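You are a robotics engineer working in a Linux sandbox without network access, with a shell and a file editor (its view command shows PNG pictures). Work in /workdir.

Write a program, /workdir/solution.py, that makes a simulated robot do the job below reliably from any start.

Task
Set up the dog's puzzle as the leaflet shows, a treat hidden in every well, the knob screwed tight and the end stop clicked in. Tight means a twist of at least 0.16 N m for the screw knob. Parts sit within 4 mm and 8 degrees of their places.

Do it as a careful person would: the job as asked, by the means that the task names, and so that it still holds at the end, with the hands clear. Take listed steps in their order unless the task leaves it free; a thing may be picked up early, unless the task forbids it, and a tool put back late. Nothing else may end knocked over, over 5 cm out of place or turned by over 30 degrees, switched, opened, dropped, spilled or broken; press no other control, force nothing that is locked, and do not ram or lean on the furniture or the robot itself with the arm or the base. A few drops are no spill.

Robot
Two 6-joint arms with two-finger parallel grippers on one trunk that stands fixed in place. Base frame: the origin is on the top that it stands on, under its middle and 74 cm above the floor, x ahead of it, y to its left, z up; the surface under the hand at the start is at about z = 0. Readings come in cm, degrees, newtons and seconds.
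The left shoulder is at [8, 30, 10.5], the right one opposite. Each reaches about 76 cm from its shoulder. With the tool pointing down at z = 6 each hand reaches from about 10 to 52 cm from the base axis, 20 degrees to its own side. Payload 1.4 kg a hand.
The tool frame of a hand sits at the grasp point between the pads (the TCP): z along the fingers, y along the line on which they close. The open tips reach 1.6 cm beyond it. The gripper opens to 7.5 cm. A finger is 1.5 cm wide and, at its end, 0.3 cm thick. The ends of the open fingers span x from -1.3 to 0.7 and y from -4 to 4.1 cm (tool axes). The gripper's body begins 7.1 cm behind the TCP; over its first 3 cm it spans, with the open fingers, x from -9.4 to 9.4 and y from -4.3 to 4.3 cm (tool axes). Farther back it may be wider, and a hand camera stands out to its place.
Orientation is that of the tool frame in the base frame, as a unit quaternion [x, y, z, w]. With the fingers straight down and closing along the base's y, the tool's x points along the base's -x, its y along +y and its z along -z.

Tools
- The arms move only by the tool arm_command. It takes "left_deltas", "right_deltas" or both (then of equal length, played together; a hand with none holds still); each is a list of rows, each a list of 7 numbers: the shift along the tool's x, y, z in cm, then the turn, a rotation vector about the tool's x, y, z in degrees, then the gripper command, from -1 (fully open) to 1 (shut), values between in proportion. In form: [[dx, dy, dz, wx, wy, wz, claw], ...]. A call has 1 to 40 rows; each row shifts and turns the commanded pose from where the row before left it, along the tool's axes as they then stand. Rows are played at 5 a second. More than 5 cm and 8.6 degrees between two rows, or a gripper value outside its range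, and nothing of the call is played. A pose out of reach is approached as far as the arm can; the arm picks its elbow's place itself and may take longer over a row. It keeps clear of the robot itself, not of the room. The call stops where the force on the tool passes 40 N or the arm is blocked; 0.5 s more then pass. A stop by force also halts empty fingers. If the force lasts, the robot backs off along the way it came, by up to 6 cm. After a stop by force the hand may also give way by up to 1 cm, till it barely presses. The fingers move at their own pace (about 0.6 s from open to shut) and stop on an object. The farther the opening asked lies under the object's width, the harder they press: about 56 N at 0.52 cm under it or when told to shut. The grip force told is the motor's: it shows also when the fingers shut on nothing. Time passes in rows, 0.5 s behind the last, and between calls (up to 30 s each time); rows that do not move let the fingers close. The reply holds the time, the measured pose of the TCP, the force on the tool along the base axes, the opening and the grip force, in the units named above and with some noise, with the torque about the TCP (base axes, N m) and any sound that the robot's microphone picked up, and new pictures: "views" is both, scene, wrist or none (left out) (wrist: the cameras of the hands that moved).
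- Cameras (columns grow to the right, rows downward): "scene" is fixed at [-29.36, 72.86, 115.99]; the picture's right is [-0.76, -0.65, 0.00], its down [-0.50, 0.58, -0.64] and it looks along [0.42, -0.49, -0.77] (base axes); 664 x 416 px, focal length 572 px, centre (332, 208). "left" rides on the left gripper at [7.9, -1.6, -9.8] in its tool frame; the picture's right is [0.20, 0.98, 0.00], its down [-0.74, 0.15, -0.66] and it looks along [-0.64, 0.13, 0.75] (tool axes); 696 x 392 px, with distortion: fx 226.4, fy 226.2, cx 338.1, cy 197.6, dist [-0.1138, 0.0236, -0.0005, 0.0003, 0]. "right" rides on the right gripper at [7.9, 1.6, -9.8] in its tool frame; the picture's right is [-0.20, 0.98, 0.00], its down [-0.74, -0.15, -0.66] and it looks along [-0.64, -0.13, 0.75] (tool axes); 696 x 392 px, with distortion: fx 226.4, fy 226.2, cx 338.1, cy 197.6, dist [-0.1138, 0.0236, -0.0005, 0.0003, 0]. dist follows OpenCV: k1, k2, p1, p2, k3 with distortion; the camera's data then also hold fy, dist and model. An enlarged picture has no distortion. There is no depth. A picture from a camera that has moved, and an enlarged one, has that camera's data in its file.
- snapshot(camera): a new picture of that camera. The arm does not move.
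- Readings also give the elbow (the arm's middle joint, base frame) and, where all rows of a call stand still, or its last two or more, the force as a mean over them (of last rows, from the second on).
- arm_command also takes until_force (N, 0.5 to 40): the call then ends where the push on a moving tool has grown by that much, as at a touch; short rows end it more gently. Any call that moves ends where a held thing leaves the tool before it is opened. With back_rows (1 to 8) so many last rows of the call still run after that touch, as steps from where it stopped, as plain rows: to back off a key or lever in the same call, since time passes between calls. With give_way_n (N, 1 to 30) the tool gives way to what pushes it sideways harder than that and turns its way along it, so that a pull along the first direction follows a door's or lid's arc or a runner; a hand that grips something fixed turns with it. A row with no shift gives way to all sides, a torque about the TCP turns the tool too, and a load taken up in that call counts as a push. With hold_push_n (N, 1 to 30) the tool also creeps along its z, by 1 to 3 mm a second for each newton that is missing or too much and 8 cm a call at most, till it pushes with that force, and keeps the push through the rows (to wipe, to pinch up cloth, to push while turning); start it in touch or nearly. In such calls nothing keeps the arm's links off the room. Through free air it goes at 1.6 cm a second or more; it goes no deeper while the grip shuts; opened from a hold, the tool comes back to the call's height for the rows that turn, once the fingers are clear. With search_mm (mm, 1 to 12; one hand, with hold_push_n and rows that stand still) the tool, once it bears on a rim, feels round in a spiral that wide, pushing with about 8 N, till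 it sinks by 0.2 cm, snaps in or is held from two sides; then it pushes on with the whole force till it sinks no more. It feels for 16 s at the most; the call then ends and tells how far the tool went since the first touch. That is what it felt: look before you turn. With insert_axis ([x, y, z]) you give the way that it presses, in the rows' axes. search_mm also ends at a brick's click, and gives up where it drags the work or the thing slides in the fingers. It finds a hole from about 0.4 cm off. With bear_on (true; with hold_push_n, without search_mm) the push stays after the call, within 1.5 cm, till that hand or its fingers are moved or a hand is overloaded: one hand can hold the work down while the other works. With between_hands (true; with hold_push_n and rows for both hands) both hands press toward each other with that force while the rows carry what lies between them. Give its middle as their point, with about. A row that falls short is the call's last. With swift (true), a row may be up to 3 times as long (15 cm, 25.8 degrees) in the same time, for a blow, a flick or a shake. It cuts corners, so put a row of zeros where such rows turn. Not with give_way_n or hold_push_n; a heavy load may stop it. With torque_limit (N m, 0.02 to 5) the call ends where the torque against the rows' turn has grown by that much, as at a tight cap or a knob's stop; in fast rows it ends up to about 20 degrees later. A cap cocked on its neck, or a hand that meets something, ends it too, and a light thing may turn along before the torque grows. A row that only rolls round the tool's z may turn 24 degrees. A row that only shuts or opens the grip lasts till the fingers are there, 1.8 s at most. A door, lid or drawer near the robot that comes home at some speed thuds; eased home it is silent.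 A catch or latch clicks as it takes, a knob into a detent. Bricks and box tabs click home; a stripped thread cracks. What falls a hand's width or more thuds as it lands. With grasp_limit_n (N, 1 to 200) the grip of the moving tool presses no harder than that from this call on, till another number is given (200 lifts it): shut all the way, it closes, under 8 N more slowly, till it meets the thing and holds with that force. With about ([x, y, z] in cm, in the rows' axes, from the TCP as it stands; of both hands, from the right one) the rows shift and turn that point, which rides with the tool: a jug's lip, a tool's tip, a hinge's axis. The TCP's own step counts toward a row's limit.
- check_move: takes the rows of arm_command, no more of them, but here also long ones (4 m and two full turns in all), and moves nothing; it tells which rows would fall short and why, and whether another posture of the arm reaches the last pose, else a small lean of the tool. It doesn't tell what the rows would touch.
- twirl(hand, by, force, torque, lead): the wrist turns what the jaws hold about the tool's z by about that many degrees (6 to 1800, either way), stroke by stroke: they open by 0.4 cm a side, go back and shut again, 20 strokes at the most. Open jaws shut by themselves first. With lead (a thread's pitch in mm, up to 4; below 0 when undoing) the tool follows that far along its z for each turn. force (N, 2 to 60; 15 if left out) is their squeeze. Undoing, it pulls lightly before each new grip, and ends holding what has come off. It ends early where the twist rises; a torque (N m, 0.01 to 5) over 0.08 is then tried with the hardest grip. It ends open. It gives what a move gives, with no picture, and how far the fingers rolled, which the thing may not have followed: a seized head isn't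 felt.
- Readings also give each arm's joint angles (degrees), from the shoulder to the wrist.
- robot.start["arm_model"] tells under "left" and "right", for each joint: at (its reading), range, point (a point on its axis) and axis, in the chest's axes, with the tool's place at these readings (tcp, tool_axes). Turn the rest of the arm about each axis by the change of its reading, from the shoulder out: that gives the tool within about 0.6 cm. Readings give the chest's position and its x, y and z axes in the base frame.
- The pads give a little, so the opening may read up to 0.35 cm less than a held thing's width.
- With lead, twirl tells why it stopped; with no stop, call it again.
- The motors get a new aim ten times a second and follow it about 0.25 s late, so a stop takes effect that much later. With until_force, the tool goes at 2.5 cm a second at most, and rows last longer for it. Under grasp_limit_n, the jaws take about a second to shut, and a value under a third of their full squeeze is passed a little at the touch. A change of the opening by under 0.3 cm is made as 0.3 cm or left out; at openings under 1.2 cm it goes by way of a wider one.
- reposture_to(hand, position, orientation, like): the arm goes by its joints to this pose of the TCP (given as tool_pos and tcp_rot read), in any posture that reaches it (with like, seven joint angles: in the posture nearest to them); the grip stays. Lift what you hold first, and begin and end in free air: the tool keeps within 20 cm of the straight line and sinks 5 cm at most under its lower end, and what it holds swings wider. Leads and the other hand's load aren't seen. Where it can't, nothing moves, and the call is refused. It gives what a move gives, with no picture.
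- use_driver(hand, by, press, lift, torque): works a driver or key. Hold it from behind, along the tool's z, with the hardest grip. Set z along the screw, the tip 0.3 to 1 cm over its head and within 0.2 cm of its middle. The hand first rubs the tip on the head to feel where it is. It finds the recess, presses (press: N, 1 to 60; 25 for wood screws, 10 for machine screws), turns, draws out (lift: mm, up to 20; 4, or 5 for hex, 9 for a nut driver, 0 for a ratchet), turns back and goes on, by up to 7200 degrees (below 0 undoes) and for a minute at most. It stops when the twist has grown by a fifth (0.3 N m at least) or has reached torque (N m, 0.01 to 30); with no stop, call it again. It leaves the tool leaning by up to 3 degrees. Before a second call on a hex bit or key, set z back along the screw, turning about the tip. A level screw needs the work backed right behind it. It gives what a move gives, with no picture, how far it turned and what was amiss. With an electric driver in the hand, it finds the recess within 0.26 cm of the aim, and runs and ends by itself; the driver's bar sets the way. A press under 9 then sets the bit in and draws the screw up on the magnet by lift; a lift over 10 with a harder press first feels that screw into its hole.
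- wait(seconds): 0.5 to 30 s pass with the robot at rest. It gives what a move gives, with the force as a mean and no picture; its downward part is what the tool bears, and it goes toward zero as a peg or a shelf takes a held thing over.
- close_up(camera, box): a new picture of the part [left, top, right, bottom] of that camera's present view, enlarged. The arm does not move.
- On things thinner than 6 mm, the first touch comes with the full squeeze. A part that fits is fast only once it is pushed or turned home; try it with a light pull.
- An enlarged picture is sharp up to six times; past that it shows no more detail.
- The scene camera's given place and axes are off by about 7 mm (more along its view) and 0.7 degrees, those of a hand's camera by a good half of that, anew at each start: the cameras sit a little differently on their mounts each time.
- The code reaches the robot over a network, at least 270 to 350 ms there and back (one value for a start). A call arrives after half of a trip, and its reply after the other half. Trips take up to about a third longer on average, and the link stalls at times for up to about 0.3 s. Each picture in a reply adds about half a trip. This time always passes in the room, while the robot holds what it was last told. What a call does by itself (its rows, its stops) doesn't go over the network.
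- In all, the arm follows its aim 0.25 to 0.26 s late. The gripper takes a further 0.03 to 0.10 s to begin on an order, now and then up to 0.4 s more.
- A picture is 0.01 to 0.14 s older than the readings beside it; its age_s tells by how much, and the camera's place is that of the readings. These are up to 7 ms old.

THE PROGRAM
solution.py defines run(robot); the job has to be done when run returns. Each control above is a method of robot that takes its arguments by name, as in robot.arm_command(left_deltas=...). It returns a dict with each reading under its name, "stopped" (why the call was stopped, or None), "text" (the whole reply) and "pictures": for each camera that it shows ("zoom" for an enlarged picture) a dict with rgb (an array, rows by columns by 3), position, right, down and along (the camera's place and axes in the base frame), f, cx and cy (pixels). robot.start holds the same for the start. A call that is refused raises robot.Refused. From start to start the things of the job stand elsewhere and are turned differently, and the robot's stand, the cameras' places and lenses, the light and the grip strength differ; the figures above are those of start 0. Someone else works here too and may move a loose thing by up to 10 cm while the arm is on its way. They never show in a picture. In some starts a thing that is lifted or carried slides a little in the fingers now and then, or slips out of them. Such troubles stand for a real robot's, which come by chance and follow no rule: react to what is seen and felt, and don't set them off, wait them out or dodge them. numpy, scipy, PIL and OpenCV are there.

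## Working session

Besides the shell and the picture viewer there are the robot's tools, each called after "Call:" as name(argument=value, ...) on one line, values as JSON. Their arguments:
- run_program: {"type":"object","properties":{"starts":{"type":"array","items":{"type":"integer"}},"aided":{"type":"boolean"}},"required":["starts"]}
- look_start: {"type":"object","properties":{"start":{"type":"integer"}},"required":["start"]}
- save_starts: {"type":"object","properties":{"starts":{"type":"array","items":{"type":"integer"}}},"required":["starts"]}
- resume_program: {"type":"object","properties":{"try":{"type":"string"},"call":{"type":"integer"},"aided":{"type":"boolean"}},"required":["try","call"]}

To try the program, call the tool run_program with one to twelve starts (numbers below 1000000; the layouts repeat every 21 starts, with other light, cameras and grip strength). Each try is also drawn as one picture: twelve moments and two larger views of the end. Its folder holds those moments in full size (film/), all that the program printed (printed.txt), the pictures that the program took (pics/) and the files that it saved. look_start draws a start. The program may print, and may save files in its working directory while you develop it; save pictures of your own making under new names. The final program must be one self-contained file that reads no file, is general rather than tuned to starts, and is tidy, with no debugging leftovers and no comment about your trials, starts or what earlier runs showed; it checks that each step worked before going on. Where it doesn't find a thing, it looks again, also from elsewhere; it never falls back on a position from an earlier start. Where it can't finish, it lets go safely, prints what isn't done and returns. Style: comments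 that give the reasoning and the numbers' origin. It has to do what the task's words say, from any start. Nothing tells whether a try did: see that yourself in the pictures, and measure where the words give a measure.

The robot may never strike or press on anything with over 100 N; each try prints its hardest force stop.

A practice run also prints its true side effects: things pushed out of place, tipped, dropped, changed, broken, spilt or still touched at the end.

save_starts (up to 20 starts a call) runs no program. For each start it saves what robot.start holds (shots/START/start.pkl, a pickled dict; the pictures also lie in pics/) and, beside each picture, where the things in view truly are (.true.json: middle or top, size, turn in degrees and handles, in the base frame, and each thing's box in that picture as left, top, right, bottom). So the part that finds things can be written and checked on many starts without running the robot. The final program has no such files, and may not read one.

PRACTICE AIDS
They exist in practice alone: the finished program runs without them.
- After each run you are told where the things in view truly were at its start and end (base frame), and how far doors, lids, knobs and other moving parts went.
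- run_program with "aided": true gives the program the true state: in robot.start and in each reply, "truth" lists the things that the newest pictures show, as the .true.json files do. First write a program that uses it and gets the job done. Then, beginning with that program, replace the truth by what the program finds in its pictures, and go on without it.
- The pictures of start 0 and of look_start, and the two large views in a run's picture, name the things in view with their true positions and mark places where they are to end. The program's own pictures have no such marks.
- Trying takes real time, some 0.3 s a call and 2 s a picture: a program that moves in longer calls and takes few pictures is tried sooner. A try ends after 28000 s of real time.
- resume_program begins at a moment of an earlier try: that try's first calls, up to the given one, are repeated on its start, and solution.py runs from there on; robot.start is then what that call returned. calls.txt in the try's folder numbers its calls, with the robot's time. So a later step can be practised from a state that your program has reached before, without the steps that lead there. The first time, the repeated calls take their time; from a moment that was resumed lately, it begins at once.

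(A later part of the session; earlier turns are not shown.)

```bash
cd /workdir && cat src/a_geom.py src/b_parts.py
```

```text
import itertools
from dataclasses import dataclass
from functools import cache, cached_property, partial

import cv2
import numpy as np
from scipy.spatial.transform import Rotation


# ---------------------------------------------------------------------------
# Geometry. Lengths are cm, angles degrees, poses 4 x 4 matrices.
# ---------------------------------------------------------------------------

def rx(a):
    c, s = np.cos(np.radians(a)), np.sin(np.radians(a))
    return np.array([[1, 0, 0], [0, c, -s], [0, s, c]])


def ry(a):
    c, s = np.cos(np.radians(a)), np.sin(np.radians(a))
    return np.array([[c, 0, s], [0, 1, 0], [-s, 0, c]])


def rz(a):
    c, s = np.cos(np.radians(a)), np.sin(np.radians(a))
    return np.array([[c, -s, 0], [s, c, 0], [0, 0, 1]])


def pose(R=None, p=(0, 0, 0)):
    T = np.eye(4)
    T[:3, 3] = p
    if R is not None:
        T[:3, :3] = R
    return T


def shift(x=0.0, y=0.0, z=0.0):
    return pose(None, (x, y, z))


def inv(T):
    return pose(T[:3, :3].T, -T[:3, :3].T @ T[:3, 3])


def apply(T, points):
    return np.asarray(points, float) @ T[:3, :3].T + T[:3, 3]


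def from_step(x):
    """The pose of a step [shift, rotation vector], as in a row of arm_command."""
    return pose(cv2.Rodrigues(np.radians(np.asarray(x[3:6], float)))[0], x[:3])


def to_step(T):
    return np.r_[T[:3, 3], Rotation.from_matrix(T[:3, :3]).as_rotvec(degrees=True)]


def adjoint(T):
    """Carries a small step made in the frame T into the frame that T is given in."""
    R, (x, y, z) = T[:3, :3], np.radians(T[:3, 3])
    return np.block([[R, np.array([[0, -z, y], [z, 0, -x], [-y, x, 0]]) @ R],
                     [np.zeros((3, 3)), R]])


def spread(*sigmas):
    return np.diag(np.square(np.array(sigmas, float)))


def norm(v):
    return np.linalg.norm(v, axis=-1)


def unit(v):
    return v / np.maximum(norm(v), 1e-9)[..., None]


def wrap(angle, period=360.0):
    return (angle + period / 2) % period - period / 2


def bearing(v):
    return np.degrees(np.arctan2(v[1], v[0]))


def yaw_of(T):
    return bearing(T[:2, 0])


def lean_of(T):
    return np.degrees(np.arccos(np.clip(T[2, 2], -1, 1)))


def ring(radius, z, centre=(0, 0), n=48):
    a = np.arange(n) * 2 * np.pi / n
    return np.c_[centre[0] + radius * np.cos(a), centre[1] + radius * np.sin(a), np.full(n, z)]


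def turned(*profile, centre=(0, 0), n=48):
    """The corners of a convex turned piece, from its (radius, height) pairs."""
    return np.vstack([ring(r, z, centre, n) for r, z in profile])


def block(xs, ys, zs):
    return np.array(list(itertools.product(xs, ys, zs)), float)



def between(a, b, step):
    """From a to b in even steps of at most `step` in any coordinate, without a itself."""
    n = int(np.abs(b - a).max() / step) + 1
    return [a + (b - a) * (k + 1) / n for k in range(n)]


# ---------------------------------------------------------------------------
# The puzzle's measures, from fitting these shapes to close-ups (good to about 0.03 cm).
# The board's frame lies on the table under its middle, x toward the channel's open end;
# a part's frame lies under its foot.
# ---------------------------------------------------------------------------

TOP = 3.3
WELL_RADIUS, WELL_FLOOR = 2.09, 1.25
POST = np.array([-9.8, 0.0])
SHOULDER, POST_TIP = 6.62, 7.9
CHANNEL_Y, RAIL_TOP, LIP_TOP, CHANNEL_MOUTH = -4.72, 4.2, 4.6, 15.6
DISC_WELLS = [POST + 4.7 * rz(a)[:2, 0] for a in (90, 210, 330)]
RING_WELLS = {c: np.array([3.0 + 6.3 * i, 5.2]) for i, c in enumerate(('red', 'green', 'yellow'))}
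SLIDE_WELLS = [np.array([4.0, CHANNEL_Y]), np.array([9.45, CHANNEL_Y])]
WELLS = DISC_WELLS + SLIDE_WELLS + list(RING_WELLS.values())
STOP_HOLE = np.array([14.25, CHANNEL_Y])
SMALL_HOLE = 5.5 * rz(30)[:2, 0]
PEG_HOLE = POST + SMALL_HOLE

SLAB = block((-19, 19), (-10, 10), (0, TOP))
FITTINGS = [block((0.4, 1.27), CHANNEL_Y + np.array([-3.4, 3.4]), (TOP, LIP_TOP)),
            turned((0.6, TOP), (0.6, SHOULDER), centre=POST, n=12),
            turned((0.4, SHOULDER), (0.4, POST_TIP), centre=POST, n=12)]
for side in (-1, 1):
    FITTINGS += [block((1.27, 19), CHANNEL_Y + side * np.array([2.58, 3.4]), (TOP, RAIL_TOP)),
                 block((1.27, 12.2), CHANNEL_Y + side * np.array([1.97, 3.4]), (RAIL_TOP, LIP_TOP))]

RACK_TOP, TRAY_FLOOR, TRAY_RIM = 2.0, 0.4, 0.9


def rod(radius, foot, top, bevel=0.0, centre=(0, 0), n=48):
    """A cylinder whose upper edge is rounded by `bevel`."""
    edge = [(radius - bevel * (1 - np.cos(a)), top - bevel * (1 - np.sin(a)))
            for a in np.linspace(0, np.pi / 2, 4 if bevel else 1)]
    return turned((radius, foot), *edge, centre=centre, n=n)


@dataclass(eq=False)
class Part:
    """A kind of loose part."""

    name: str
    colour: str
    pieces: list          # convex pieces, each as its corners
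    width: float          # between the pads
    tips: float           # how far above its foot the fingertips hold it
    squeeze: float        # N
    period: float = 0     # it looks the same after this turn; 0 if it is round
    flats: float = 0      # it can be gripped at every such turn; 0 if at any
    holes: tuple = ()     # radius, height and centre of each hole's upper rim
    perch: tuple = ()     # the colour of what it may lie on other than the table, and its foot's height there
    tumbles: tuple = ()   # turns about x at which it comes to rest after a fall

    def __post_init__(self):
        self.corners = np.vstack(self.pieces)
        self.height = self.corners[:, 2].max()
        self.radius = norm(self.corners[:, :2]).max()
        self.opening = self.width + 1.8
        # The poses in which it may lie on a floor, and how readily each is believed.
        self.rests = [(np.eye(4), 1.0)]
        self.rests += [(pose(rx(a), [0, 0, -(self.corners @ rx(a)[2]).min()]), 0.92) for a in self.tumbles]


# The treat is a biscuit, so it is held with less than the 7 N that dent soft food.
TREAT = Part('treat', 'treat',
             [rod(0.51, 0, 1.35, centre=(x, y), n=20) for x in (-1.185, 1.185) for y in (-0.42, 0.42)]
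             + [block((-1.185, 1.185), (-0.55, 0.55), (0, 1.35))],
             width=1.8, tips=0.6, squeeze=5, period=180, flats=180, perch=('white', TRAY_FLOOR))
STOPPERS = {c: Part(c + ' stopper', c,
                    [rod(1.95, 0, 0.6), turned((2.55, 0.62), (2.55, 1.13), (0.9, 1.73)),
                     rod(0.9, 1.7, 2.73), rod(1.195, 2.73, 3.89, 0.2)],
                    width=2.4, tips=2.3, squeeze=18) for c in RING_WELLS}
SLIDES = {c: Part(c + ' slide', c,
                  [block((-2.67, 2.67), (-2.47, 2.47), (0.02, 0.79)), rod(0.89, 0.79, 3.2, 0.2)],
                  width=1.8, tips=1.6, squeeze=18, period=180) for c in ('blue', 'orange')}
END_STOP = Part('end stop', 'white', [rod(0.7, 0, 1.05), rod(2.0, 1.05, 1.93), rod(0.9, 1.93, 3.95, 0.2)],
                width=1.8, tips=2.2, squeeze=25, perch=('wood', RACK_TOP - 1.05))
SPACER = Part('spacer ring', 'white', [rod(1.6, 0, 0.5)], width=3.2, tips=0.08, squeeze=14,
              holes=((0.65, 0.5, (0, 0)),), perch=('wood', RACK_TOP))
DISC = Part('disc', 'teal', [rod(7.58, 0, 1.0, n=96), rod(1.5, 1.0, 2.8)], width=3.0, tips=1.25, squeeze=35,
            period=360, holes=((1.9, 1.0, (0, -4.7)), (0.59, 1.0, SMALL_HOLE), (0.65, 2.8, (0, 0))))
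KNOB = Part('screw knob', 'black',
            [np.vstack([turned((1.6, 0), (1.6, 1.73), n=10), turned((0.9, 1.92), (0.1, 2.0), n=10)])],
            width=3.05, tips=0.35, squeeze=20, period=36, flats=36)
PEG = Part('locking peg', 'purple',
           [rod(0.485, 0, 2.52), np.vstack([ring(0.75, 2.52), rod(0.895, 2.66, 4.6, 0.15)])],
           width=1.8, tips=2.9, squeeze=18)
PARTS = [TREAT, *STOPPERS.values(), *SLIDES.values(), END_STOP, SPACER, DISC, KNOB, PEG]


@dataclass(eq=False)
class Goal:
    """Where a part belongs, in the board's frame."""

    part: Part
    spot: np.ndarray
    foot: float
    rims: tuple           # heights at which its foot can catch on the way down
    name: str = ''

    def __post_init__(self):
        self.name = self.name or self.part.name
        self.pose = shift(*self.spot, self.foot)
        # A slide is let into the channel's open end; all else goes straight down.
        self.entry = shift(CHANNEL_MOUTH, CHANNEL_Y, TOP) if self.part in SLIDES.values() else self.pose


# In the leaflet's order. It shows the treats lying along the board.
GOALS = [Goal(TREAT, well, WELL_FLOOR, (TOP,), f'treat in well {k + 1}') for k, well in enumerate(WELLS)]
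GOALS += [Goal(STOPPERS[colour], well, TOP - 0.6, (TOP,)) for colour, well in RING_WELLS.items()]
GOALS += [Goal(part, well, TOP, (RAIL_TOP,)) for part, well in zip(SLIDES.values(), SLIDE_WELLS)]
GOALS += [Goal(END_STOP, STOP_HOLE, TOP - 1.05, (TOP,)),
          Goal(SPACER, POST, TOP, (POST_TIP, SHOULDER)),
          Goal(DISC, POST, TOP + 0.5, (POST_TIP, SHOULDER)),
          Goal(KNOB, POST, SHOULDER, (POST_TIP,)),
          Goal(PEG, PEG_HOLE, TOP - 1.0, (TOP + 1.5, TOP))]


# ---------------------------------------------------------------------------
# The hand's measures in the tool frame, likewise from pictures.
# ---------------------------------------------------------------------------

TIP, FINGER_FRONT = 1.6, 0.7
# A finger is a wedge. Its sections: z, x of the back edge, and thickness at the front.
FINGER = [(TIP, -0.39, 0.28), (0.6, -1.3, 0.456), (-1.13, -2.88, 0.75), (-5.25, -5.4, 2.45), (-6.1, -5.4, 2.45)]


def fingers(gap):
    pieces = []
    for side in (-1, 1):
        cuts = [np.array([[back, 0, z], [back, 0.2, z], [0.69, 0, z], [0.69, thick, z]]) for z, back, thick in FINGER]
        pieces += [(np.vstack(pair) + [0, gap / 2, 0]) * [1, side, 1] for pair in zip(cuts, cuts[1:])]
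    return pieces


def hand_body(gap):
    """The gripper's plate and motor, and the carriages that the fingers ride on."""
    return [block((-9.4, 0.9), (-4.8, 4.8), (-9, -6.9)), turned((3, -9), (3, -16), centre=(-4.4, 0), n=12),
            *(block((-9.6, 0.9), (side * gap / 2, side * (gap / 2 + 2.7)), (-8, -5.9)) for side in (-1, 1))]


# The mast between the arms: a round foot, a joint, and a pole that leans back by 20 degrees.
MAST = [rod(5.4, 0, 4), rod(4.2, 4, 10.5)]
MAST += [np.vstack([ring(2.6, z + 5, (0.5 - 0.33 * (z - 11), 0)), ring(2.6, z + 5, (-15, 0))])
         for z in range(10, 45, 5)]
```

```bash
cd /workdir && cat src/c_vision.py
```

```text
# ---------------------------------------------------------------------------
# Seeing: colours, outlines, and fitting a shape's pose to a picture's edges.
# ---------------------------------------------------------------------------

# Each colour as log(R/G), log(B/G) and log(G), all relative to the table top,
# which takes out a camera's gain and cast; then how far it scatters along its
# hue's ray, across it and in brightness.
COLOURS = {
    'table': (0.00, 0.00, -0.05, 0.07, 0.07, 0.30),
    'white': (0.16, -0.13, 0.30, 0.07, 0.06, 0.20),
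    'black': (0.10, -0.07, -1.30, 0.12, 0.10, 0.35),
    'wood': (0.32, -0.39, 0.00, 0.10, 0.06, 0.45),
    'shade': (0.43, -0.53, -0.75, 0.08, 0.06, 0.35),
    'treat': (0.60, -0.68, -0.45, 0.11, 0.06, 0.40),
    'orange': (0.78, -1.07, -0.35, 0.20, 0.08, 0.45),
    'yellow': (0.36, -1.20, 0.00, 0.28, 0.08, 0.45),
    'red': (1.08, -0.18, -0.85, 0.22, 0.09, 0.50),
    'green': (-0.55, -0.55, -0.30, 0.18, 0.08, 0.45),
    'teal': (-0.68, -0.11, -0.20, 0.20, 0.07, 0.45),
    'blue': (-0.41, 0.43, -0.60, 0.13, 0.08, 0.45),
    'purple': (0.44, 0.57, -0.90, 0.16, 0.09, 0.50),
}


class View:
    """A picture with its camera. `told` is the camera's pose as the robot gives it, `pose` the
    best estimate; `blocked` are the pieces (camera frame) of the hand that stand in the way."""

    def __init__(self, picture, white=None):
        self.rgb = picture['rgb'].astype(np.float32)
        self.size = np.array(self.rgb.shape[1::-1])
        self.focal = np.array([picture['f'], picture.get('fy', picture['f'])])
        self.centre = np.array([picture['cx'], picture['cy']]) - 0.5
        self.dist = np.array(picture.get('dist', np.zeros(5)), float)
        axes = np.array([picture['right'], picture['down'], picture['along']], float).T
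        self.told = pose(Rotation.from_matrix(axes).as_matrix(), picture['position'])
        self.pose = self.told
        self.white = white
        self.zoom = self.focal[0] / 226
        self.arm = None
        self.blocked = []
        self.solids = {}

    def pixels(self, P):
        """Pixels of points in the camera's frame; far outside for points behind it."""
        z = np.maximum(P[..., 2], 1e-3)
        x, y = np.clip(P[..., 0] / z, -9, 9), np.clip(P[..., 1] / z, -9, 9)
        k1, k2, p1, p2, _ = self.dist
        r = x * x + y * y
        gain = 1 + r * (k1 + r * k2)
        xy = np.stack([x * gain + 2 * p1 * x * y + p2 * (r + 2 * x * x),
                       y * gain + 2 * p2 * x * y + p1 * (r + 2 * y * y)], -1)
        return xy * self.focal + self.centre

    def project(self, P):
        return self.pixels(apply(inv(self.pose), P))

    def rays(self, uv):
        """Directions in the camera's frame, with z = 1."""
        uv = np.asarray(uv, float)
        ray = np.concatenate([(uv - self.centre) / self.focal, np.ones(uv.shape[:-1] + (1,))], -1)
        for _ in range(25 if self.dist.any() else 0):
            ray[..., :2] += 0.8 * (uv - self.pixels(ray)) / self.focal
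        return ray

    def at_height(self, uv, z):
        d = self.rays(uv) @ self.pose[:3, :3].T
        return self.pose[:3, 3] + d * ((z - self.pose[2, 3]) / np.minimum(d[..., 2:], -1e-3))

    def shows(self, uv, margin=3):
        return ((uv >= margin) & (uv <= self.size - 1 - margin)).all(-1)

    @staticmethod
    def read(image, uv):
        uv = uv.astype(np.float32)
        flat = uv.reshape(-1, uv.shape[-2], 2)
        out = cv2.remap(image, flat, None, cv2.INTER_LINEAR, borderMode=cv2.BORDER_REPLICATE)
        return out.reshape(uv.shape[:-1] + image.shape[2:])

    def table_colour(self):
        """The bluish half of the brighter pixels where the table should be."""
        x, y = np.meshgrid(np.arange(0, 55.0), np.arange(-60, 60.0))
        uv = self.project(np.c_[x.ravel(), y.ravel(), np.zeros(x.size)])
        uv = uv[self.shows(uv)].astype(int)
        rgb = self.rgb[uv[:, 1], uv[:, 0]] + 4
        rgb = rgb[rgb[:, 1] > np.percentile(rgb[:, 1], 30)]
        blueness = rgb[:, 2] / rgb[:, 0]
        return np.median(rgb[blueness >= np.percentile(blueness, 55)], 0)

    @cached_property
    def hues(self):
        """The three planes in which COLOURS are given."""
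        white = self.table_colour() if self.white is None else self.white
        log = np.log((cv2.GaussianBlur(self.rgb, (0, 0), 0.7) + 4) / white.astype(np.float32))
        return np.dstack([log[..., 0] - log[..., 1], log[..., 2] - log[..., 1], log[..., 1]])

    @cached_property
    def maps(self):
        """How well each pixel goes with each colour (0 to 1); 'dark' is falling log brightness."""
        a, b, g = np.moveaxis(self.hues, -1, 0)
        scores = []
        for ca, cb, cg, along, across, bright in COLOURS.values():
            ua, ub = map(float, unit(np.array([ca + 1e-6, cb])))
            d = ((((a - ca) * ua + (b - cb) * ub) / along) ** 2
                 + (((a - ca) * ub - (b - cb) * ua) / across) ** 2 + ((g - cg) / bright) ** 2)
            scores.append((1 + d / 8) ** -4)
        total = sum(scores) + 1e-5
        maps = {name: score / total for name, score in zip(COLOURS, scores)}
        maps['wood'] += maps.pop('shade')
        maps['bright'] = 1.5 * g + 0.5 * (a + b)
        maps['dark'] = -maps['bright']
        return maps

    def solid(self, name):
        """A colour's map with the sides of its parts, which mirror the ground and keep only some
        of their hue."""
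        if name in ('dark', 'bright', 'wood', 'white', 'black'):
            return self.maps[name]
        if name not in self.solids:
            away = norm(self.hues[..., :2] - np.float32(COLOURS[name][:2]))
            ground = self.maps['table'] + self.maps['wood'] + self.maps['white']
            self.solids[name] = np.maximum(self.maps[name], (1 - ground) * np.clip((0.7 - away) / 0.15, 0, 1))
        return self.solids[name]

    @cached_property
    def free(self):
        """The pixels that the hand leaves free, worked out for every third one."""
        grid = np.stack(np.meshgrid(*(np.arange(1.0, n, 3) for n in self.size)), -1)
        hidden = covered(self.rays(grid.reshape(-1, 2)), self.blocked, 0.015).reshape(grid.shape[:2])
        return cv2.resize(hidden.astype(np.uint8), tuple(self.size), interpolation=cv2.INTER_NEAREST) == 0

    def sees(self, P, margin=3):
        """Which of these points (base frame) are in the picture and not behind the hand."""
        uv = self.project(P)
        u, v = np.moveaxis(np.clip(uv, 0, self.size - 1).astype(int), -1, 0)
        return self.shows(uv, margin) & self.free[v, u]


def flat(P):
    return P[:, :2] / np.maximum(P[:, 2:], 0.05)


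def hull(P):
    """Indices of the corners that outline a convex piece (camera frame), anticlockwise."""
    return cv2.convexHull(flat(P).astype(np.float32), returnPoints=False).ravel()


def covered(points, pieces, margin=0.0):
    """Which points appear within the outline of one of the pieces (all in the camera's frame)."""
    xy, out = flat(points), np.zeros(len(points), bool)
    for piece in pieces:
        if piece[:, 2].max() < 0.5:
            continue
        corners = flat(piece)[hull(piece)]
        if len(corners) > 2:
            along = unit(np.roll(corners, -1, 0) - corners)
            normal = np.c_[along[:, 1], -along[:, 0]]
            out |= ((xy @ normal.T - (corners * normal).sum(1)).max(1) < margin)
    return out


class Edges:
    """Samples on a shape's edges: each has a point, a direction along the edge, one that
    leads out of its colour, and that colour's name."""

    def __init__(self, point=(), along=(), out=(), colour=()):
        self.point, self.along, self.out = (np.reshape(a, (-1, 3)) for a in (point, along, out))
        self.colour = np.broadcast_to(np.asarray(colour, 'U8'), len(self.point))

    def __add__(self, other):
        return Edges(*(np.concatenate([a, b]) for a, b in zip(vars(self).values(), vars(other).values())))

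    def __getitem__(self, keep):
        return Edges(*(a[keep] for a in vars(self).values()))

    def __len__(self):
        return len(self.point)


def circle_edges(radius, z, centre, colour, n=40):
    out = ring(1.0, 0.0, n=n)
    return Edges(ring(radius, z, centre, n), np.cross([0, 0, 1.0], out), out, colour)


def line_edges(a, b, out, colour, step=0.6):
    a, b = np.array(a, float), np.array(b, float)
    n = max(int(norm(b - a) / step), 1)
    points = a + (b - a) * ((np.arange(n) + 0.5) / n)[:, None]
    return Edges(points, np.tile(unit(b - a), (n, 1)), np.tile(out, (n, 1)), colour)


def outline(pieces, T, colour, step=0.2):
    """The silhouette of a solid made of convex pieces, with T its pose in the camera's frame."""
    seen = [apply(T, piece) for piece in pieces]
    eye = inv(T)[:3, 3]
    edges = Edges()
    for i, piece in enumerate(pieces):
        corners = piece[hull(seen[i])]
        sides = np.roll(corners, -1, 0) - corners
        ends = np.cumsum(norm(sides))
        s = np.arange(step / 2, ends[-1], step)
        k = np.searchsorted(ends, s)
        along = unit(sides[k])
        points = corners[k] + sides[k] - along * (ends[k] - s)[:, None]
        found = Edges(points, along, unit(np.cross(along, points - eye)), colour)
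        edges = edges + found[~covered(apply(T, points), seen[:i] + seen[i + 1:], 0.002)]
    return edges


def edge_pixels(view, edges, T):
    """Where the samples fall in the picture, and the edges' outward normals there."""
    uv = view.pixels(apply(T, edges.point))
    along = unit(view.pixels(apply(T, edges.point + 0.01 * edges.along)) - uv)
    normal = np.c_[along[:, 1], -along[:, 0]]
    out = view.pixels(apply(T, edges.point + 0.01 * edges.out)) - uv
    return uv, normal * np.where((out * normal).sum(1) < 0, -1, 1)[:, None]


def find_edges(view, edges, uv, normal, reach):
    """How far along each normal the edge really lies (pixels), and whether there is one.

    The colour map says which edge it is; the peak of the plain RGB gradient beside it says
    where, since a threshold on blurred colours would lie off the true edge."""
    t = np.arange(-reach - 4, reach + 4.1, 0.5)
    line = uv[:, None] + normal[:, None] * t[None, :, None]
    side = np.c_[normal[:, 1], -normal[:, 0]][:, None]
    rgb = sum(view.read(view.rgb, line + k * side) for k in (-1, 0, 1)) / 3
    slope, drop = np.zeros((2, *line.shape[:2]))
    slope[:, 2:-2] = norm(rgb[:, 4:] - rgb[:, :-4] + rgb[:, 3:-1] - rgb[:, 1:-3])
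    for name in np.unique(edges.colour):
        member = view.read(view.solid(name), line[edges.colour == name])
        drop[edges.colour == name, 6:-6] = np.minimum(member[:, :-12] - member[:, 12:], 1)
    peak = (slope >= np.roll(slope, 1, 1)) & (slope > np.roll(slope, -1, 1))
    peak &= (drop > 0.25) & (slope > 8) & (np.abs(t) <= reach)
    score = peak * drop * np.sqrt(slope) * np.exp(-0.7 * (t / reach) ** 2)
    k, rows = np.clip(score.argmax(1), 1, len(t) - 2), np.arange(len(uv))
    a, b, c = slope[rows, k - 1], slope[rows, k], slope[rows, k + 1]
    offset = t[k] + 0.25 * (a - c) / np.minimum(a - 2 * b + c, -1e-6)
    good = score[rows, k] > 0
    return np.where(good, offset, 0.0), good


def pixel_jacobian(view, points, normal, T):
    """How the samples move along their normals with a small step of the shape."""
    P = apply(T, points)
    uv = view.pixels(P)
    g = np.stack([((view.pixels(P + 1e-3 * T[:3, i]) - uv) * normal).sum(1) for i in range(3)], 1) * 1e3
    return np.c_[g, np.radians(np.cross(points, g))]


@dataclass
class Fit:
    """A shape's pose in the camera's frame."""

    T: np.ndarray
    information: np.ndarray = None  # what the picture alone knows of it, in the shape's frame
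    count: int = 0                  # edge samples that the picture bears out
    share: float = 0.0              # their share of
    expected: int = 0               # those that should show


def coarse_pose(view, edges_of, T, prior):
    """Search the prior's range for the pose whose edges part the colours best: ever narrower
    rounds of random poses, each drawn round the best of the round before."""
    rng = np.random.default_rng(0)
    mean, cov, precision = np.zeros(6), prior * 1.5, np.linalg.inv(prior)
    for width, count in ((5, 2500), (4, 800), (3, 500), (2, 400)):
        at = T @ from_step(mean)
        edges = edges_of(at)
        edges = edges[view.shows(view.pixels(apply(at, edges.point)), -20)]
        edges = edges[rng.permutation(len(edges))[:200]]
        if len(edges) < 8:
            break
        normal = edge_pixels(view, edges, at)[1] * width * view.zoom ** 0.5
        steps = rng.multivariate_normal(mean, cov, count)
        R = Rotation.from_rotvec(steps[:, 3:], degrees=True).as_matrix()
        uv = view.pixels(apply(T, edges.point @ R.transpose(0, 2, 1) + steps[:, None, :3]))
        drop = np.zeros(uv.shape[:2], np.float32)
        for name in np.unique(edges.colour):
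            k, image = edges.colour == name, view.solid(name)
            drop[:, k] = view.read(image, uv[:, k] - normal[k]) - view.read(image, uv[:, k] + normal[k])
        score = (np.clip(drop, -0.5, 1) * view.shows(uv, 0)).mean(1)
        score -= 0.002 * ((steps @ precision) * steps).sum(1)
        best = steps[np.argsort(-score)[:20]]
        mean = best[0]
        cov = 0.5 * np.cov(best.T) + 0.03 * cov
    return T @ from_step(mean)


def fit_pose(view, edges_of, T0, prior, T=None, reaches=(8, 5, 3, 2)):
    """Robust least squares on the edges, held to T0 by the covariance `prior`."""
    T = T0 if T is None else T
    precision = np.linalg.inv(prior)
    fit = Fit(T)
    for reach in reaches:
        edges = edges_of(T)
        edges = edges[view.shows(view.pixels(apply(T, edges.point)), 5)]
        if len(edges) < 8:
            return Fit(T)
        uv, normal = edge_pixels(view, edges, T)
        offset, good = find_edges(view, edges, uv, normal, reach)
        target = uv + normal * offset[:, None]
        # Neighbouring samples share their errors, so together they count as 40 of 0.5 px.
        worth = min(1.0, 40 / len(edges)) / 0.5 ** 2
        for _ in range(4):
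            miss = ((target - view.pixels(apply(T, edges.point))) * normal).sum(1)
            weight = worth * good / (1 + (miss / (0.3 * reach)) ** 2) ** 2
            J = pixel_jacobian(view, edges.point, normal, T)
            information = J.T @ (J * weight[:, None])
            pull = J.T @ (weight * miss) - precision @ to_step(inv(T0) @ T)
            T = T @ from_step(np.linalg.solve(information + precision, pull))
        near = good & (np.abs(miss) < view.zoom ** 0.5)
        fit = Fit(T, information, int(near.sum()), float(near.mean()), len(edges))
    return fit



def part_edges(view, part, T, gap=None):
    """The edges of a part that the hand doesn't hide; `gap` is the opening that holds it."""
    edges = outline(part.pieces, T, part.colour, part.radius / 16)
    eye = inv(T)[:3, 3]
    for radius, z, centre in part.holes if eye[2] > part.height else ():
        # Over a hole's near rim one sees what lies beneath, under its far rim its darker wall.
        rim = circle_edges(radius, z, centre, part.colour, int(20 * radius) + 12)
        rim.out = -rim.out
        through = (((eye - rim.point) * rim.out).sum(1) < 0) & (radius > z)
        rim.colour = np.where(through, part.colour, 'bright')
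        taller = [apply(T, piece) for piece in part.pieces if piece[:, 2].max() > z]
        edges = edges + rim[~covered(apply(T, rim.point), taller, 0.01)]
    P = apply(T, edges.point)
    hidden = covered(P, view.blocked, 0.008)
    if gap is not None and part.colour != 'black':
        # What is held shows in front of a finger where the ray passes between the two.
        camera, held = view.mount[:3, 3], apply(view.mount, P)
        at_front = np.clip((camera[0] - FINGER_FRONT) / (camera[0] - held[:, 0]), 0, 1)
        passing = camera[1] + (held[:, 1] - camera[1]) * at_front
        hidden &= np.maximum(np.abs(passing), np.abs(held[:, 1])) > gap / 2 - 0.1
    return edges[~hidden]


def sketch(view, part, T, window):
    """A part's silhouette in a window of the picture."""
    rows, columns = window
    mask = np.zeros((rows.stop - rows.start, columns.stop - columns.start), np.uint8)
    shapes = [(piece, 1) for piece in part.pieces]
    shapes += [(ring(0.85 * radius, z, centre, 16), 0) for radius, z, centre in part.holes if radius > z]
    for corners, value in shapes:
        uv = np.clip(view.pixels(apply(T, corners)) - [columns.start, rows.start], -2000, 2000)
        cv2.fillConvexPoly(mask, cv2.convexHull((uv * 8).astype(np.int32)), value, shift=3)
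    return mask > 0


def window_round(view, uv, pad):
    low = np.clip(uv.min(0) - pad, 0, view.size - 1).astype(int)
    high = np.clip(uv.max(0) + pad, low + 1, view.size).astype(int)
    return slice(low[1], high[1]), slice(low[0], high[0])


def filled(view, part, P):
    """How much of a part's silhouette at the pose P has its colour; None if too little shows."""
    if view.sees(apply(P, part.corners)).mean() < 0.6:
        return None
    window = window_round(view, view.project(apply(P, part.corners)), 2)
    drawn = sketch(view, part, inv(view.pose) @ P, window) & view.free[window]
    return view.maps[part.colour][window][drawn].mean() if drawn.any() else None


def grown(view, core, window):
    """Blur mixes a thing's rim into other colours. This is its blob out to where the mix is even,
    and the band round it."""
    rgb = view.rgb[window]
    near, far = (cv2.dilate(core.astype(np.uint8), np.ones((n, n), np.uint8)) > 0 for n in (5, 11))
    inner, outer = (cv2.GaussianBlur(rgb * m, (0, 0), 2.5) / (cv2.GaussianBlur(m, (0, 0), 2.5)[..., None] + 1e-6)
                    for m in (core[..., None].astype(np.float32), (~near)[..., None].astype(np.float32)))
    free = view.free[window]
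    return (core | near & (norm(rgb - inner) < norm(rgb - outer))) & free, far & ~near & free


def match_blob(view, part, blob, window, P):
    """Shift a part over the table till its silhouette lies on a blob; its pose and the overlap."""
    corner = np.array([window[1].start, window[0].start])
    middle = apply(P, part.corners.mean(0))[2]
    want = view.at_height(np.argwhere(blob).mean(0)[::-1] + corner, middle)
    for last in (False, False, True):
        whole = sketch(view, part, inv(view.pose) @ P, window)
        drawn = whole & view.free[window]
        if not drawn.any():
            return P, 0.0
        if not last:
            P = shift(*want - view.at_height(np.argwhere(drawn).mean(0)[::-1] + corner, middle)) @ P
    showing = view.sees(apply(P, part.corners), 0).mean()
    return P, (drawn & blob).sum() / (drawn | blob).sum() * min(1.0, 0.3 + showing)


def measure(view, part, P, prior, gap=None):
    """Fit a part that lies near the pose P (base frame)."""
    edges_of = partial(part_edges, view, part, gap=gap)
    T = inv(view.pose) @ P
    fit = fit_pose(view, edges_of, T, prior, coarse_pose(view, edges_of, T, prior))
    if fit.count:
        # Its distance is judged by its size, which is known to about 1 %.
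        eye = inv(fit.T)[:3, 3]
        doubt = spread(0.01, 0.01, 0.01, 1, 1, 0.3)
        doubt[:3, :3] += np.outer(eye, eye) * 0.01 ** 2
        fit.information = np.linalg.solve(np.eye(6) + fit.information @ doubt, fit.information)
    return fit


def blend(view, fit, P, prior):
    """The likeliest pose given a fit and the belief (P, prior), and how far the two disagree,
    as a squared Mahalanobis distance."""
    miss = to_step(inv(P) @ view.pose @ fit.T)
    pull = np.linalg.solve(np.eye(6) + fit.information @ prior, fit.information @ miss)
    return P @ from_step(prior @ pull), miss @ pull
```

```bash
cd /workdir && cat src/d_arm.py
```

```text
# ---------------------------------------------------------------------------
# The arms: their kinematics, where they truly are, and how to move them.
# ---------------------------------------------------------------------------

class Linkage:
    """Closed-form kinematics from robot.start['arm_model']. The joints are, alike for both arms:
    swing about z, shoulder, elbow and wrist pitch, wrist yaw, and roll."""

    def __init__(self, start, name):
        model = start['arm_model'][name]
        self.sign = -1 if name == 'left' else 1
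        points = np.array(model['point']) + start['chest position']
        q = self.from_readings(model['at'])
        self.base = np.r_[points[0, :2], points[1, 2]]
        local = (points - self.base) @ rz(q[0])
        self.stem = local[1, 0]
        self.upper, self.fore = norm(local[3] - local[1]), norm(local[4] - local[3])
        self.bend = bearing((local[4] - local[3])[::-2]) - q[1] - q[2]
        self.wrist = (local[5] - local[4]) @ ry(q[1:4].sum())[:, 2]
        self.tip = np.zeros(3)
        self.tip = apply(inv(self.tool(q)), np.array(model['tcp']) + start['chest position'])
        ends = np.array([self.from_readings(end) for end in np.array(model['range']).T])
        self.low, self.high = ends.min(0), ends.max(0)

    def from_readings(self, j):
        return np.array([self.sign * j[0], j[1], j[3], j[4], self.sign * (j[5] - 90), self.sign * j[6]])

    def chain(self, q):
        """The joints' places and axes, and the tool's pose."""
        R = rz(q[0])
        shoulder = self.base + R[:, 0] * self.stem
        elbow = shoulder + R @ ry(q[1])[:, 2] * self.upper
        wrist = elbow + R @ ry(q[1] + q[2] + self.bend)[:, 2] * self.fore
        pitched = R @ ry(q[1] + q[2] + q[3])
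        hub = wrist + pitched[:, 2] * self.wrist
        hand = pitched @ rx(q[4]) @ rz(q[5])
        return (np.array([self.base, shoulder, elbow, wrist, hub, hub]),
                np.array([R[:, 2], R[:, 1], R[:, 1], R[:, 1], pitched[:, 0], hand[:, 2]]),
                pose(hand, hub + hand @ self.tip))

    def tool(self, q):
        return self.chain(q)[2]

    def joints(self, T):
        """The elbow-up posture for a tool pose, whatever the joints' limits; None if too far."""
        hub = T[:3, 3] - T[:3, :3] @ self.tip - self.base
        swing = bearing(hub)
        R = rz(swing).T @ T[:3, :3]
        pitch = np.degrees(np.arctan2(R[0, 2], R[2, 2])) % 360
        v = rz(swing).T @ hub - ry(pitch)[:, 2] * self.wrist - [self.stem, 0, 0]
        c = (v @ v - self.upper ** 2 - self.fore ** 2) / (2 * self.upper * self.fore)
        if abs(c) > 1:
            return None
        fold = np.arccos(c)
        shoulder = bearing(v[::-2]) - bearing([self.upper + self.fore * c, self.fore * np.sin(fold)])
        elbow = np.degrees(fold) - self.bend
        return np.array([swing, shoulder, elbow, pitch - shoulder - elbow,
                         np.degrees(np.arcsin(-R[1, 2])), bearing(R[1, 1::-1])])

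    def weight_torques(self, q):
        """N m about each joint, from rough masses (kg) of the links and the hand."""
        places, axes, T = self.chain(q)
        centres = np.array([places[1:3].mean(0), places[2:4].mean(0), places[3:5].mean(0),
                            apply(T, [-3.5, 0, -10])])
        masses = np.array([1.5, 1.0, 0.5, 1.0]) * (np.arange(4) >= np.array([0, 0, 1, 2, 3, 3])[:, None])
        lever = masses @ centres - masses.sum(1)[:, None] * places
        return 0.098 * (lever[:, 0] * axes[:, 1] - lever[:, 1] * axes[:, 0])


class Calibration:
    """A Kalman filter over the board's place and each arm's reading errors.

    An arm's true pose is its read one with: an offset at each joint, flex under the arm's weight,
    backlash against the last motion, a base that stands a little off, and a local rest that fades
    as the arm moves on. The camera's mount error comes on top. Every view of the board measures
    their sum, and every view of the fingers the mount."""

    OFFSET, FLEX, LASH, BASE, LOCAL, MOUNT = (slice(6 * i, 6 * i + 6) for i in range(6))
    MEAN = np.array([[0, .4, 0, 0, 0, 0], [0, .04, .07, .5, .6, .6], [-.15, -.04, 0, -.02, -.02, -.05],
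                     [0] * 6, [0] * 6, [0] * 6]).ravel()
    SIGMA = np.array([[.6, .7, .7, 2, 2, 2], [1e-3, .03, .05, .3, .5, .6], [.04] * 6,
                      [.7, .7, .4, .6, .9, .3], [.03, .03, .03, .07, .07, .07], [.35] * 3 + [.4] * 3]).ravel()

    def __init__(self):
        self.x = np.r_[np.zeros(3), self.MEAN, self.MEAN]
        self.P = spread(1, 1, 1, *self.SIGMA, *self.SIGMA)

    @staticmethod
    def span(arm):
        first = 3 if arm.name == 'left' else 39
        return slice(first, first + 36)

    @property
    def board(self):
        return pose(rz(self.x[2]), [*self.x[:2], 0])

    def reset_board(self, x, y, yaw, sigma):
        self.x[:3] = x, y, yaw
        self.P[:3] = self.P[:, :3] = 0
        self.P[:3, :3] = spread(sigma, sigma, 1.5 * sigma)

    def fade(self, arm, travel):
        k = np.arange(len(self.x))[self.span(arm)][self.LOCAL]
        keep = np.exp(-travel / 25)
        self.x[k] *= keep
        self.P[k] *= keep
        self.P[:, k] *= keep
        self.P[k, k] += (1 - keep ** 2) * self.SIGMA[self.LOCAL] ** 2

    def chain(self, arm, q, sense):
        x, link = self.x[self.span(arm)], arm.link
        places, axes, T = link.chain(q + x[self.OFFSET] + x[self.FLEX] * link.weight_torques(q)
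                                     + x[self.LASH] * sense)
        stand = shift(*link.base) @ from_step(x[self.BASE]) @ shift(*-link.base)
        return apply(stand, places), axes @ stand[:3, :3].T, stand @ T @ from_step(x[self.LOCAL])

    def mount(self, arm):
        return arm.mount @ from_step(self.x[self.span(arm)][self.MOUNT])

    def camera(self, arm, q, sense):
        """The camera's true pose, and its step (in its own frame) for a step of each unknown."""
        places, axes, T = self.chain(arm, q, sense)
        C = T @ self.mount(arm)
        back = adjoint(inv(C))
        turns = back @ np.r_[np.radians(np.cross(places, axes)).T, axes.T]
        H = np.zeros((6, len(self.x)))
        H[:, self.span(arm)] = np.c_[turns, turns * arm.link.weight_torques(q), turns * sense,
                                     back @ adjoint(shift(*arm.link.base)), back @ adjoint(T), np.eye(6)]
        return C, H

    def board_seen(self, arm, q, sense):
        """The board's pose in the camera's frame, and its steps likewise."""
        C, H = self.camera(arm, q, sense)
        H = -adjoint(inv(self.board) @ C) @ H
        H[:2, :2], H[5, 2] = rz(-self.x[2])[:2, :2], 1
        return inv(C) @ self.board, H

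    def fingers_seen(self, arm):
        """The tool's pose in the camera's frame, and its steps likewise."""
        H = np.zeros((6, len(self.x)))
        H[:, self.span(arm)][:, self.MOUNT] = -adjoint(self.mount(arm))
        return inv(self.mount(arm)), H

    def surprise(self, predict, fit):
        """The squared Mahalanobis distance of a fit from what was expected."""
        T, H = predict()
        miss = to_step(inv(T) @ fit.T)
        return miss @ np.linalg.solve(np.eye(6) + fit.information @ H @ self.P @ H.T, fit.information @ miss)

    def update(self, predict, fit):
        """Take in a fit of what `predict` gives; iterated, as the first errors are degrees."""
        x0 = self.x.copy()
        for _ in range(3):
            T, H = predict()
            gain = self.P @ H.T @ np.linalg.solve(np.eye(6) + fit.information @ H @ self.P @ H.T,
                                                  fit.information)
            self.x = x0 + gain @ (to_step(inv(T) @ fit.T) + H @ (self.x - x0))
        self.P = self.P - gain @ H @ self.P
        self.P = (self.P + self.P.T) / 2


def upright(position, yaw, lean=0.0, toward=None):
    """A tool pose with the fingers down and the camera looking toward the bearing `yaw`;
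    `lean` tips the fingers toward the bearing `toward`."""
    toward = yaw if toward is None else toward
    return pose(rz(toward) @ ry(-lean) @ rz(yaw - toward) @ ry(180), position)


class Arm:
    """One arm. `q` is its posture as read and `aim` the posture that it is commanded to."""

    OPEN = 7.5
    # Friction leaves each joint short of its command by about this much (degrees).
    FRICTION = np.array([0.2, 0.6, 0.3, 0.38, 0.38, 0.36])

    def __init__(self, robot, name, calibration):
        self.robot, self.name, self.calibration = robot, name, calibration
        self.link = Linkage(robot.start, name)
        self.q = self.link.joints(self.read_pose(robot.start))
        self.aim, self.doubt = self.q.copy(), 0.5
        self.sense = np.zeros(6)
        self.claw, self.gap = -1.0, self.OPEN
        self.held = None
        self.reply = robot.start
        self.lens = View(robot.start['pictures'][name])
        self.lens.white = self.lens.table_colour()
        self.mounts = []
        self.take(robot.start)

    def read_pose(self, reply):
        return pose(Rotation.from_quat(reply[self.name + '_tcp_rot']).as_matrix(), reply[self.name + '_tool_pos'])

    def take(self, reply):
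        """Note a reply's readings."""
        read = self.read_pose(reply)
        q = self.link.joints(read)
        if q is None:
            q = self.link.from_readings(reply[self.name + '_joint angles'])
        moved = q - self.q
        # The gears' play is taken up within about 0.3 degrees.
        self.sense = np.clip(self.sense + np.sign(moved) * np.maximum(np.abs(moved) - 0.05, 0) / 0.15, -1, 1)
        self.calibration.fade(self, np.abs(moved).max())
        self.q, self.reply, self.gap = q, reply, reply[self.name + '_finger_gap']
        if self.name in (reply.get('pictures') or {}) and len(self.mounts) < 12:
            self.mounts.append(inv(read) @ View(reply['pictures'][self.name]).told)
            self.mount = self.mounts[0] @ from_step(np.mean([to_step(inv(self.mounts[0]) @ M)
                                                             for M in self.mounts], 0))
        return moved

    def tool(self, q=None):
        """Where the tool truly is, now or at the readings q."""
        return self.calibration.chain(self, self.q if q is None else q, self.sense)[2]

    def solve(self, T, margin=2.0):
        """The readings at which the tool truly has the pose T; None beyond the joints' limits."""
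        want = q = self.link.joints(T)
        for _ in range(2):
            if q is None or (q < self.link.low - 6).any() or (q > self.link.high + 6).any():
                return None
            got = self.link.joints(self.tool(q))
            q = None if got is None else q + want - got
        if q is None or (q < self.link.low + margin).any() or (q > self.link.high - margin).any():
            return None
        return q

    def command(self, rows, **options):
        reply = self.robot.arm_command(**{self.name + '_deltas': rows}, **options)
        return reply, self.take(reply)

    def still(self, count=1):
        return [[0.0] * 6 + [self.claw]] * count

    def lose_aim(self):
        """After a stop or a call that steers itself, the command is known only from the readings."""
        self.aim, self.doubt = self.q + self.FRICTION * self.sense * 0.5, 1.0

    def follow(self, postures, rest=1, free=True, **options):
        """One row for each posture. Each joint is led by its friction, so that it arrives.
        Returns why the arm stopped, or None."""
        rows, aim, last = [], self.aim, self.q
        for q in postures:
            step = q - last
            led = q + self.FRICTION * np.sign(step)
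            # A joint that need not move keeps its command, or it would be dragged off.
            led = np.where(np.abs(step) > 0.04, led, aim + step)
            led = np.clip(led, self.link.low + 0.3, self.link.high - 0.3)
            delta = to_step(inv(self.link.tool(aim)) @ self.link.tool(led))
            parts = int(max(norm(delta[:3]) / 4.7, norm(delta[3:]) / 8.2)) + 1
            for k in range(parts):
                a, b = (self.link.tool(aim + (led - aim) * j / parts) for j in (k, k + 1))
                rows.append([*map(float, to_step(inv(a) @ b)), self.claw])
            aim, last = led, q
        rows += self.still(rest)
        views = options.pop('views', None)
        before = self.q
        for first in range(0, len(rows), 40):
            extra = {'views': views} if views and first + 40 >= len(rows) else {}
            reply, _ = self.command(rows[first:first + 40], **options, **extra)
            if reply['stopped']:
                self.lose_aim()
                return reply['stopped']
        self.aim = aim
        if len(postures) > 1:
            ending = postures[-1] - postures[max(len(postures) - 3, 0)]
            self.sense = np.where(np.abs(ending) > 0.5, np.sign(ending), self.sense)
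        if free:
            # Where a joint was driven, it rests one friction short of the true command.
            driven = np.abs(aim - last) > 0.9 * self.FRICTION
            driven &= np.abs(last - before) > 0.04
            self.aim = aim + driven * self.doubt * (self.q - last)
            self.doubt = max(0.6 * self.doubt, 0.6)
        return None

    def line(self, T, step=2.0, start=None):
        """Postures along the straight way to the true pose T; None if it leaves the arm's reach."""
        start = self.tool(start)
        delta = to_step(inv(start) @ T)
        n = int(max(norm(delta[:3]) / step, norm(delta[3:]) / 5)) + 1
        postures = [self.solve(start @ from_step(delta * (k + 1) / n), 0.8) for k in range(n)]
        return None if any(q is None for q in postures) else postures

    def grip(self, gap, force=None):
        self.claw = self.claw_for(gap)
        self.command(self.still(2), **({'grasp_limit_n': force} if force else {}))

    def claw_for(self, gap):
        return float(np.clip(1 - 2 * gap / self.OPEN, -1, 1))

    def view(self, picture=None):
        """A picture of the hand's camera; a new one if none is given."""
        picture = picture or self.robot.snapshot(camera=self.name)['pictures'][self.name]
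        view = View(picture, self.lens.white)
        view.arm, view.sense, view.gap = self, self.sense, self.gap
        view.q = self.link.joints(view.told @ inv(self.mount))
        return self.locate(view)

    def locate(self, view):
        """Give a view the camera's true pose, as well as it is known by now."""
        view.mount = self.calibration.mount(self)
        view.pose = self.calibration.camera(self, view.q, view.sense)[0]
        view.blocked = [apply(inv(view.mount), piece) for piece in fingers(view.gap) + hand_body(view.gap)]
        return view

    def close_up(self, points, pad=12):
        """An enlarged picture of these points; past six times it would show no more."""
        uv = self.lens.pixels(apply(inv(self.tool() @ self.calibration.mount(self)), points))
        size = self.lens.size
        half = size / 2 * np.clip(((np.ptp(uv, axis=0) + 2 * pad) / size).max(), 1 / 6, 0.9)
        middle = np.clip((uv.min(0) + uv.max(0)) / 2, half, size - 1 - half)
        box = [int(round(v)) for v in (*middle - half, *middle + half)]
        return self.view(self.robot.close_up(camera=self.name, box=box)['pictures']['zoom'])

    def find_fingers(self, view):
        """Learn how the camera sits on its mount from the outline of the fingers."""
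        def edges_of(T):
            edges = outline(fingers(view.gap), T, 'dark', 0.1)
            return edges[edges.point[:, 2] > -4]

        T, H = self.calibration.fingers_seen(self)
        prior = H @ self.calibration.P @ H.T + spread(*[0.03] * 6)
        fit = fit_pose(view, edges_of, T, prior, coarse_pose(view, edges_of, T, prior))
        if fit.share > 0.6:
            # The wedge is only modelled to about 0.03 cm and 0.4 degrees.
            doubt = spread(0.03, 0.02, 0.03, 0.4, 0.4, 0.4)
            fit.information = np.linalg.solve(np.eye(6) + fit.information @ doubt, fit.information)
            self.calibration.update(lambda: self.calibration.fingers_seen(self), fit)
        return fit.share > 0.6

    def skin(self, q, gap):
        """Points on the fingers, on the rest of the hand, and on the wrist and forearm."""
        places, axes, T = self.calibration.chain(self, q, self.sense)
        tips, body = hand_skin(round(gap, 1), round(self.mount[1, 3], 1))
        # The wrist's yaw motor sticks out 10.5 cm ahead; it and the forearm are 7 cm thick.
        spine = np.array(between(places[4] + 9 * axes[4], places[4], 2) + between(places[3], places[2], 3))
        links = (spine[:, None] + 3.5 * np.array([axes[3], -axes[3], [0, 0, -1]])).reshape(-1, 3)
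        nose = places[4] + 10.5 * axes[4] + 3.5 * np.array([axes[3], -axes[3], T[:3, 2]])
        return apply(T, tips), apply(T, body), np.vstack([links, nose])


@cache
def hand_skin(gap, camera_y):
    def lines(corners, step):
        return [p for a, b in itertools.combinations(corners, 2) for p in [a] + between(a, b, step)]

    def thinned(points, step):
        points = np.array(points)
        return points[np.unique(np.round(points / step), axis=0, return_index=True)[1]]

    tips = [p for piece in fingers(gap) for p in lines(piece, 0.4)]
    # The camera is a 2.4 cm cube on a stalk that comes from the wrist.
    camera = np.array([8.6, camera_y, -10.7])
    body = [p for piece in hand_body(gap) for p in lines(piece, 1.0)]
    body += lines(camera + block(*[(-1.5, 1.5)] * 3), 1.0) + between(camera, np.array([-1.0, 0, -15]), 1.0)
    return np.vstack([thinned(tips, 0.5), *fingers(gap)]), thinned(body, 1.4)
```

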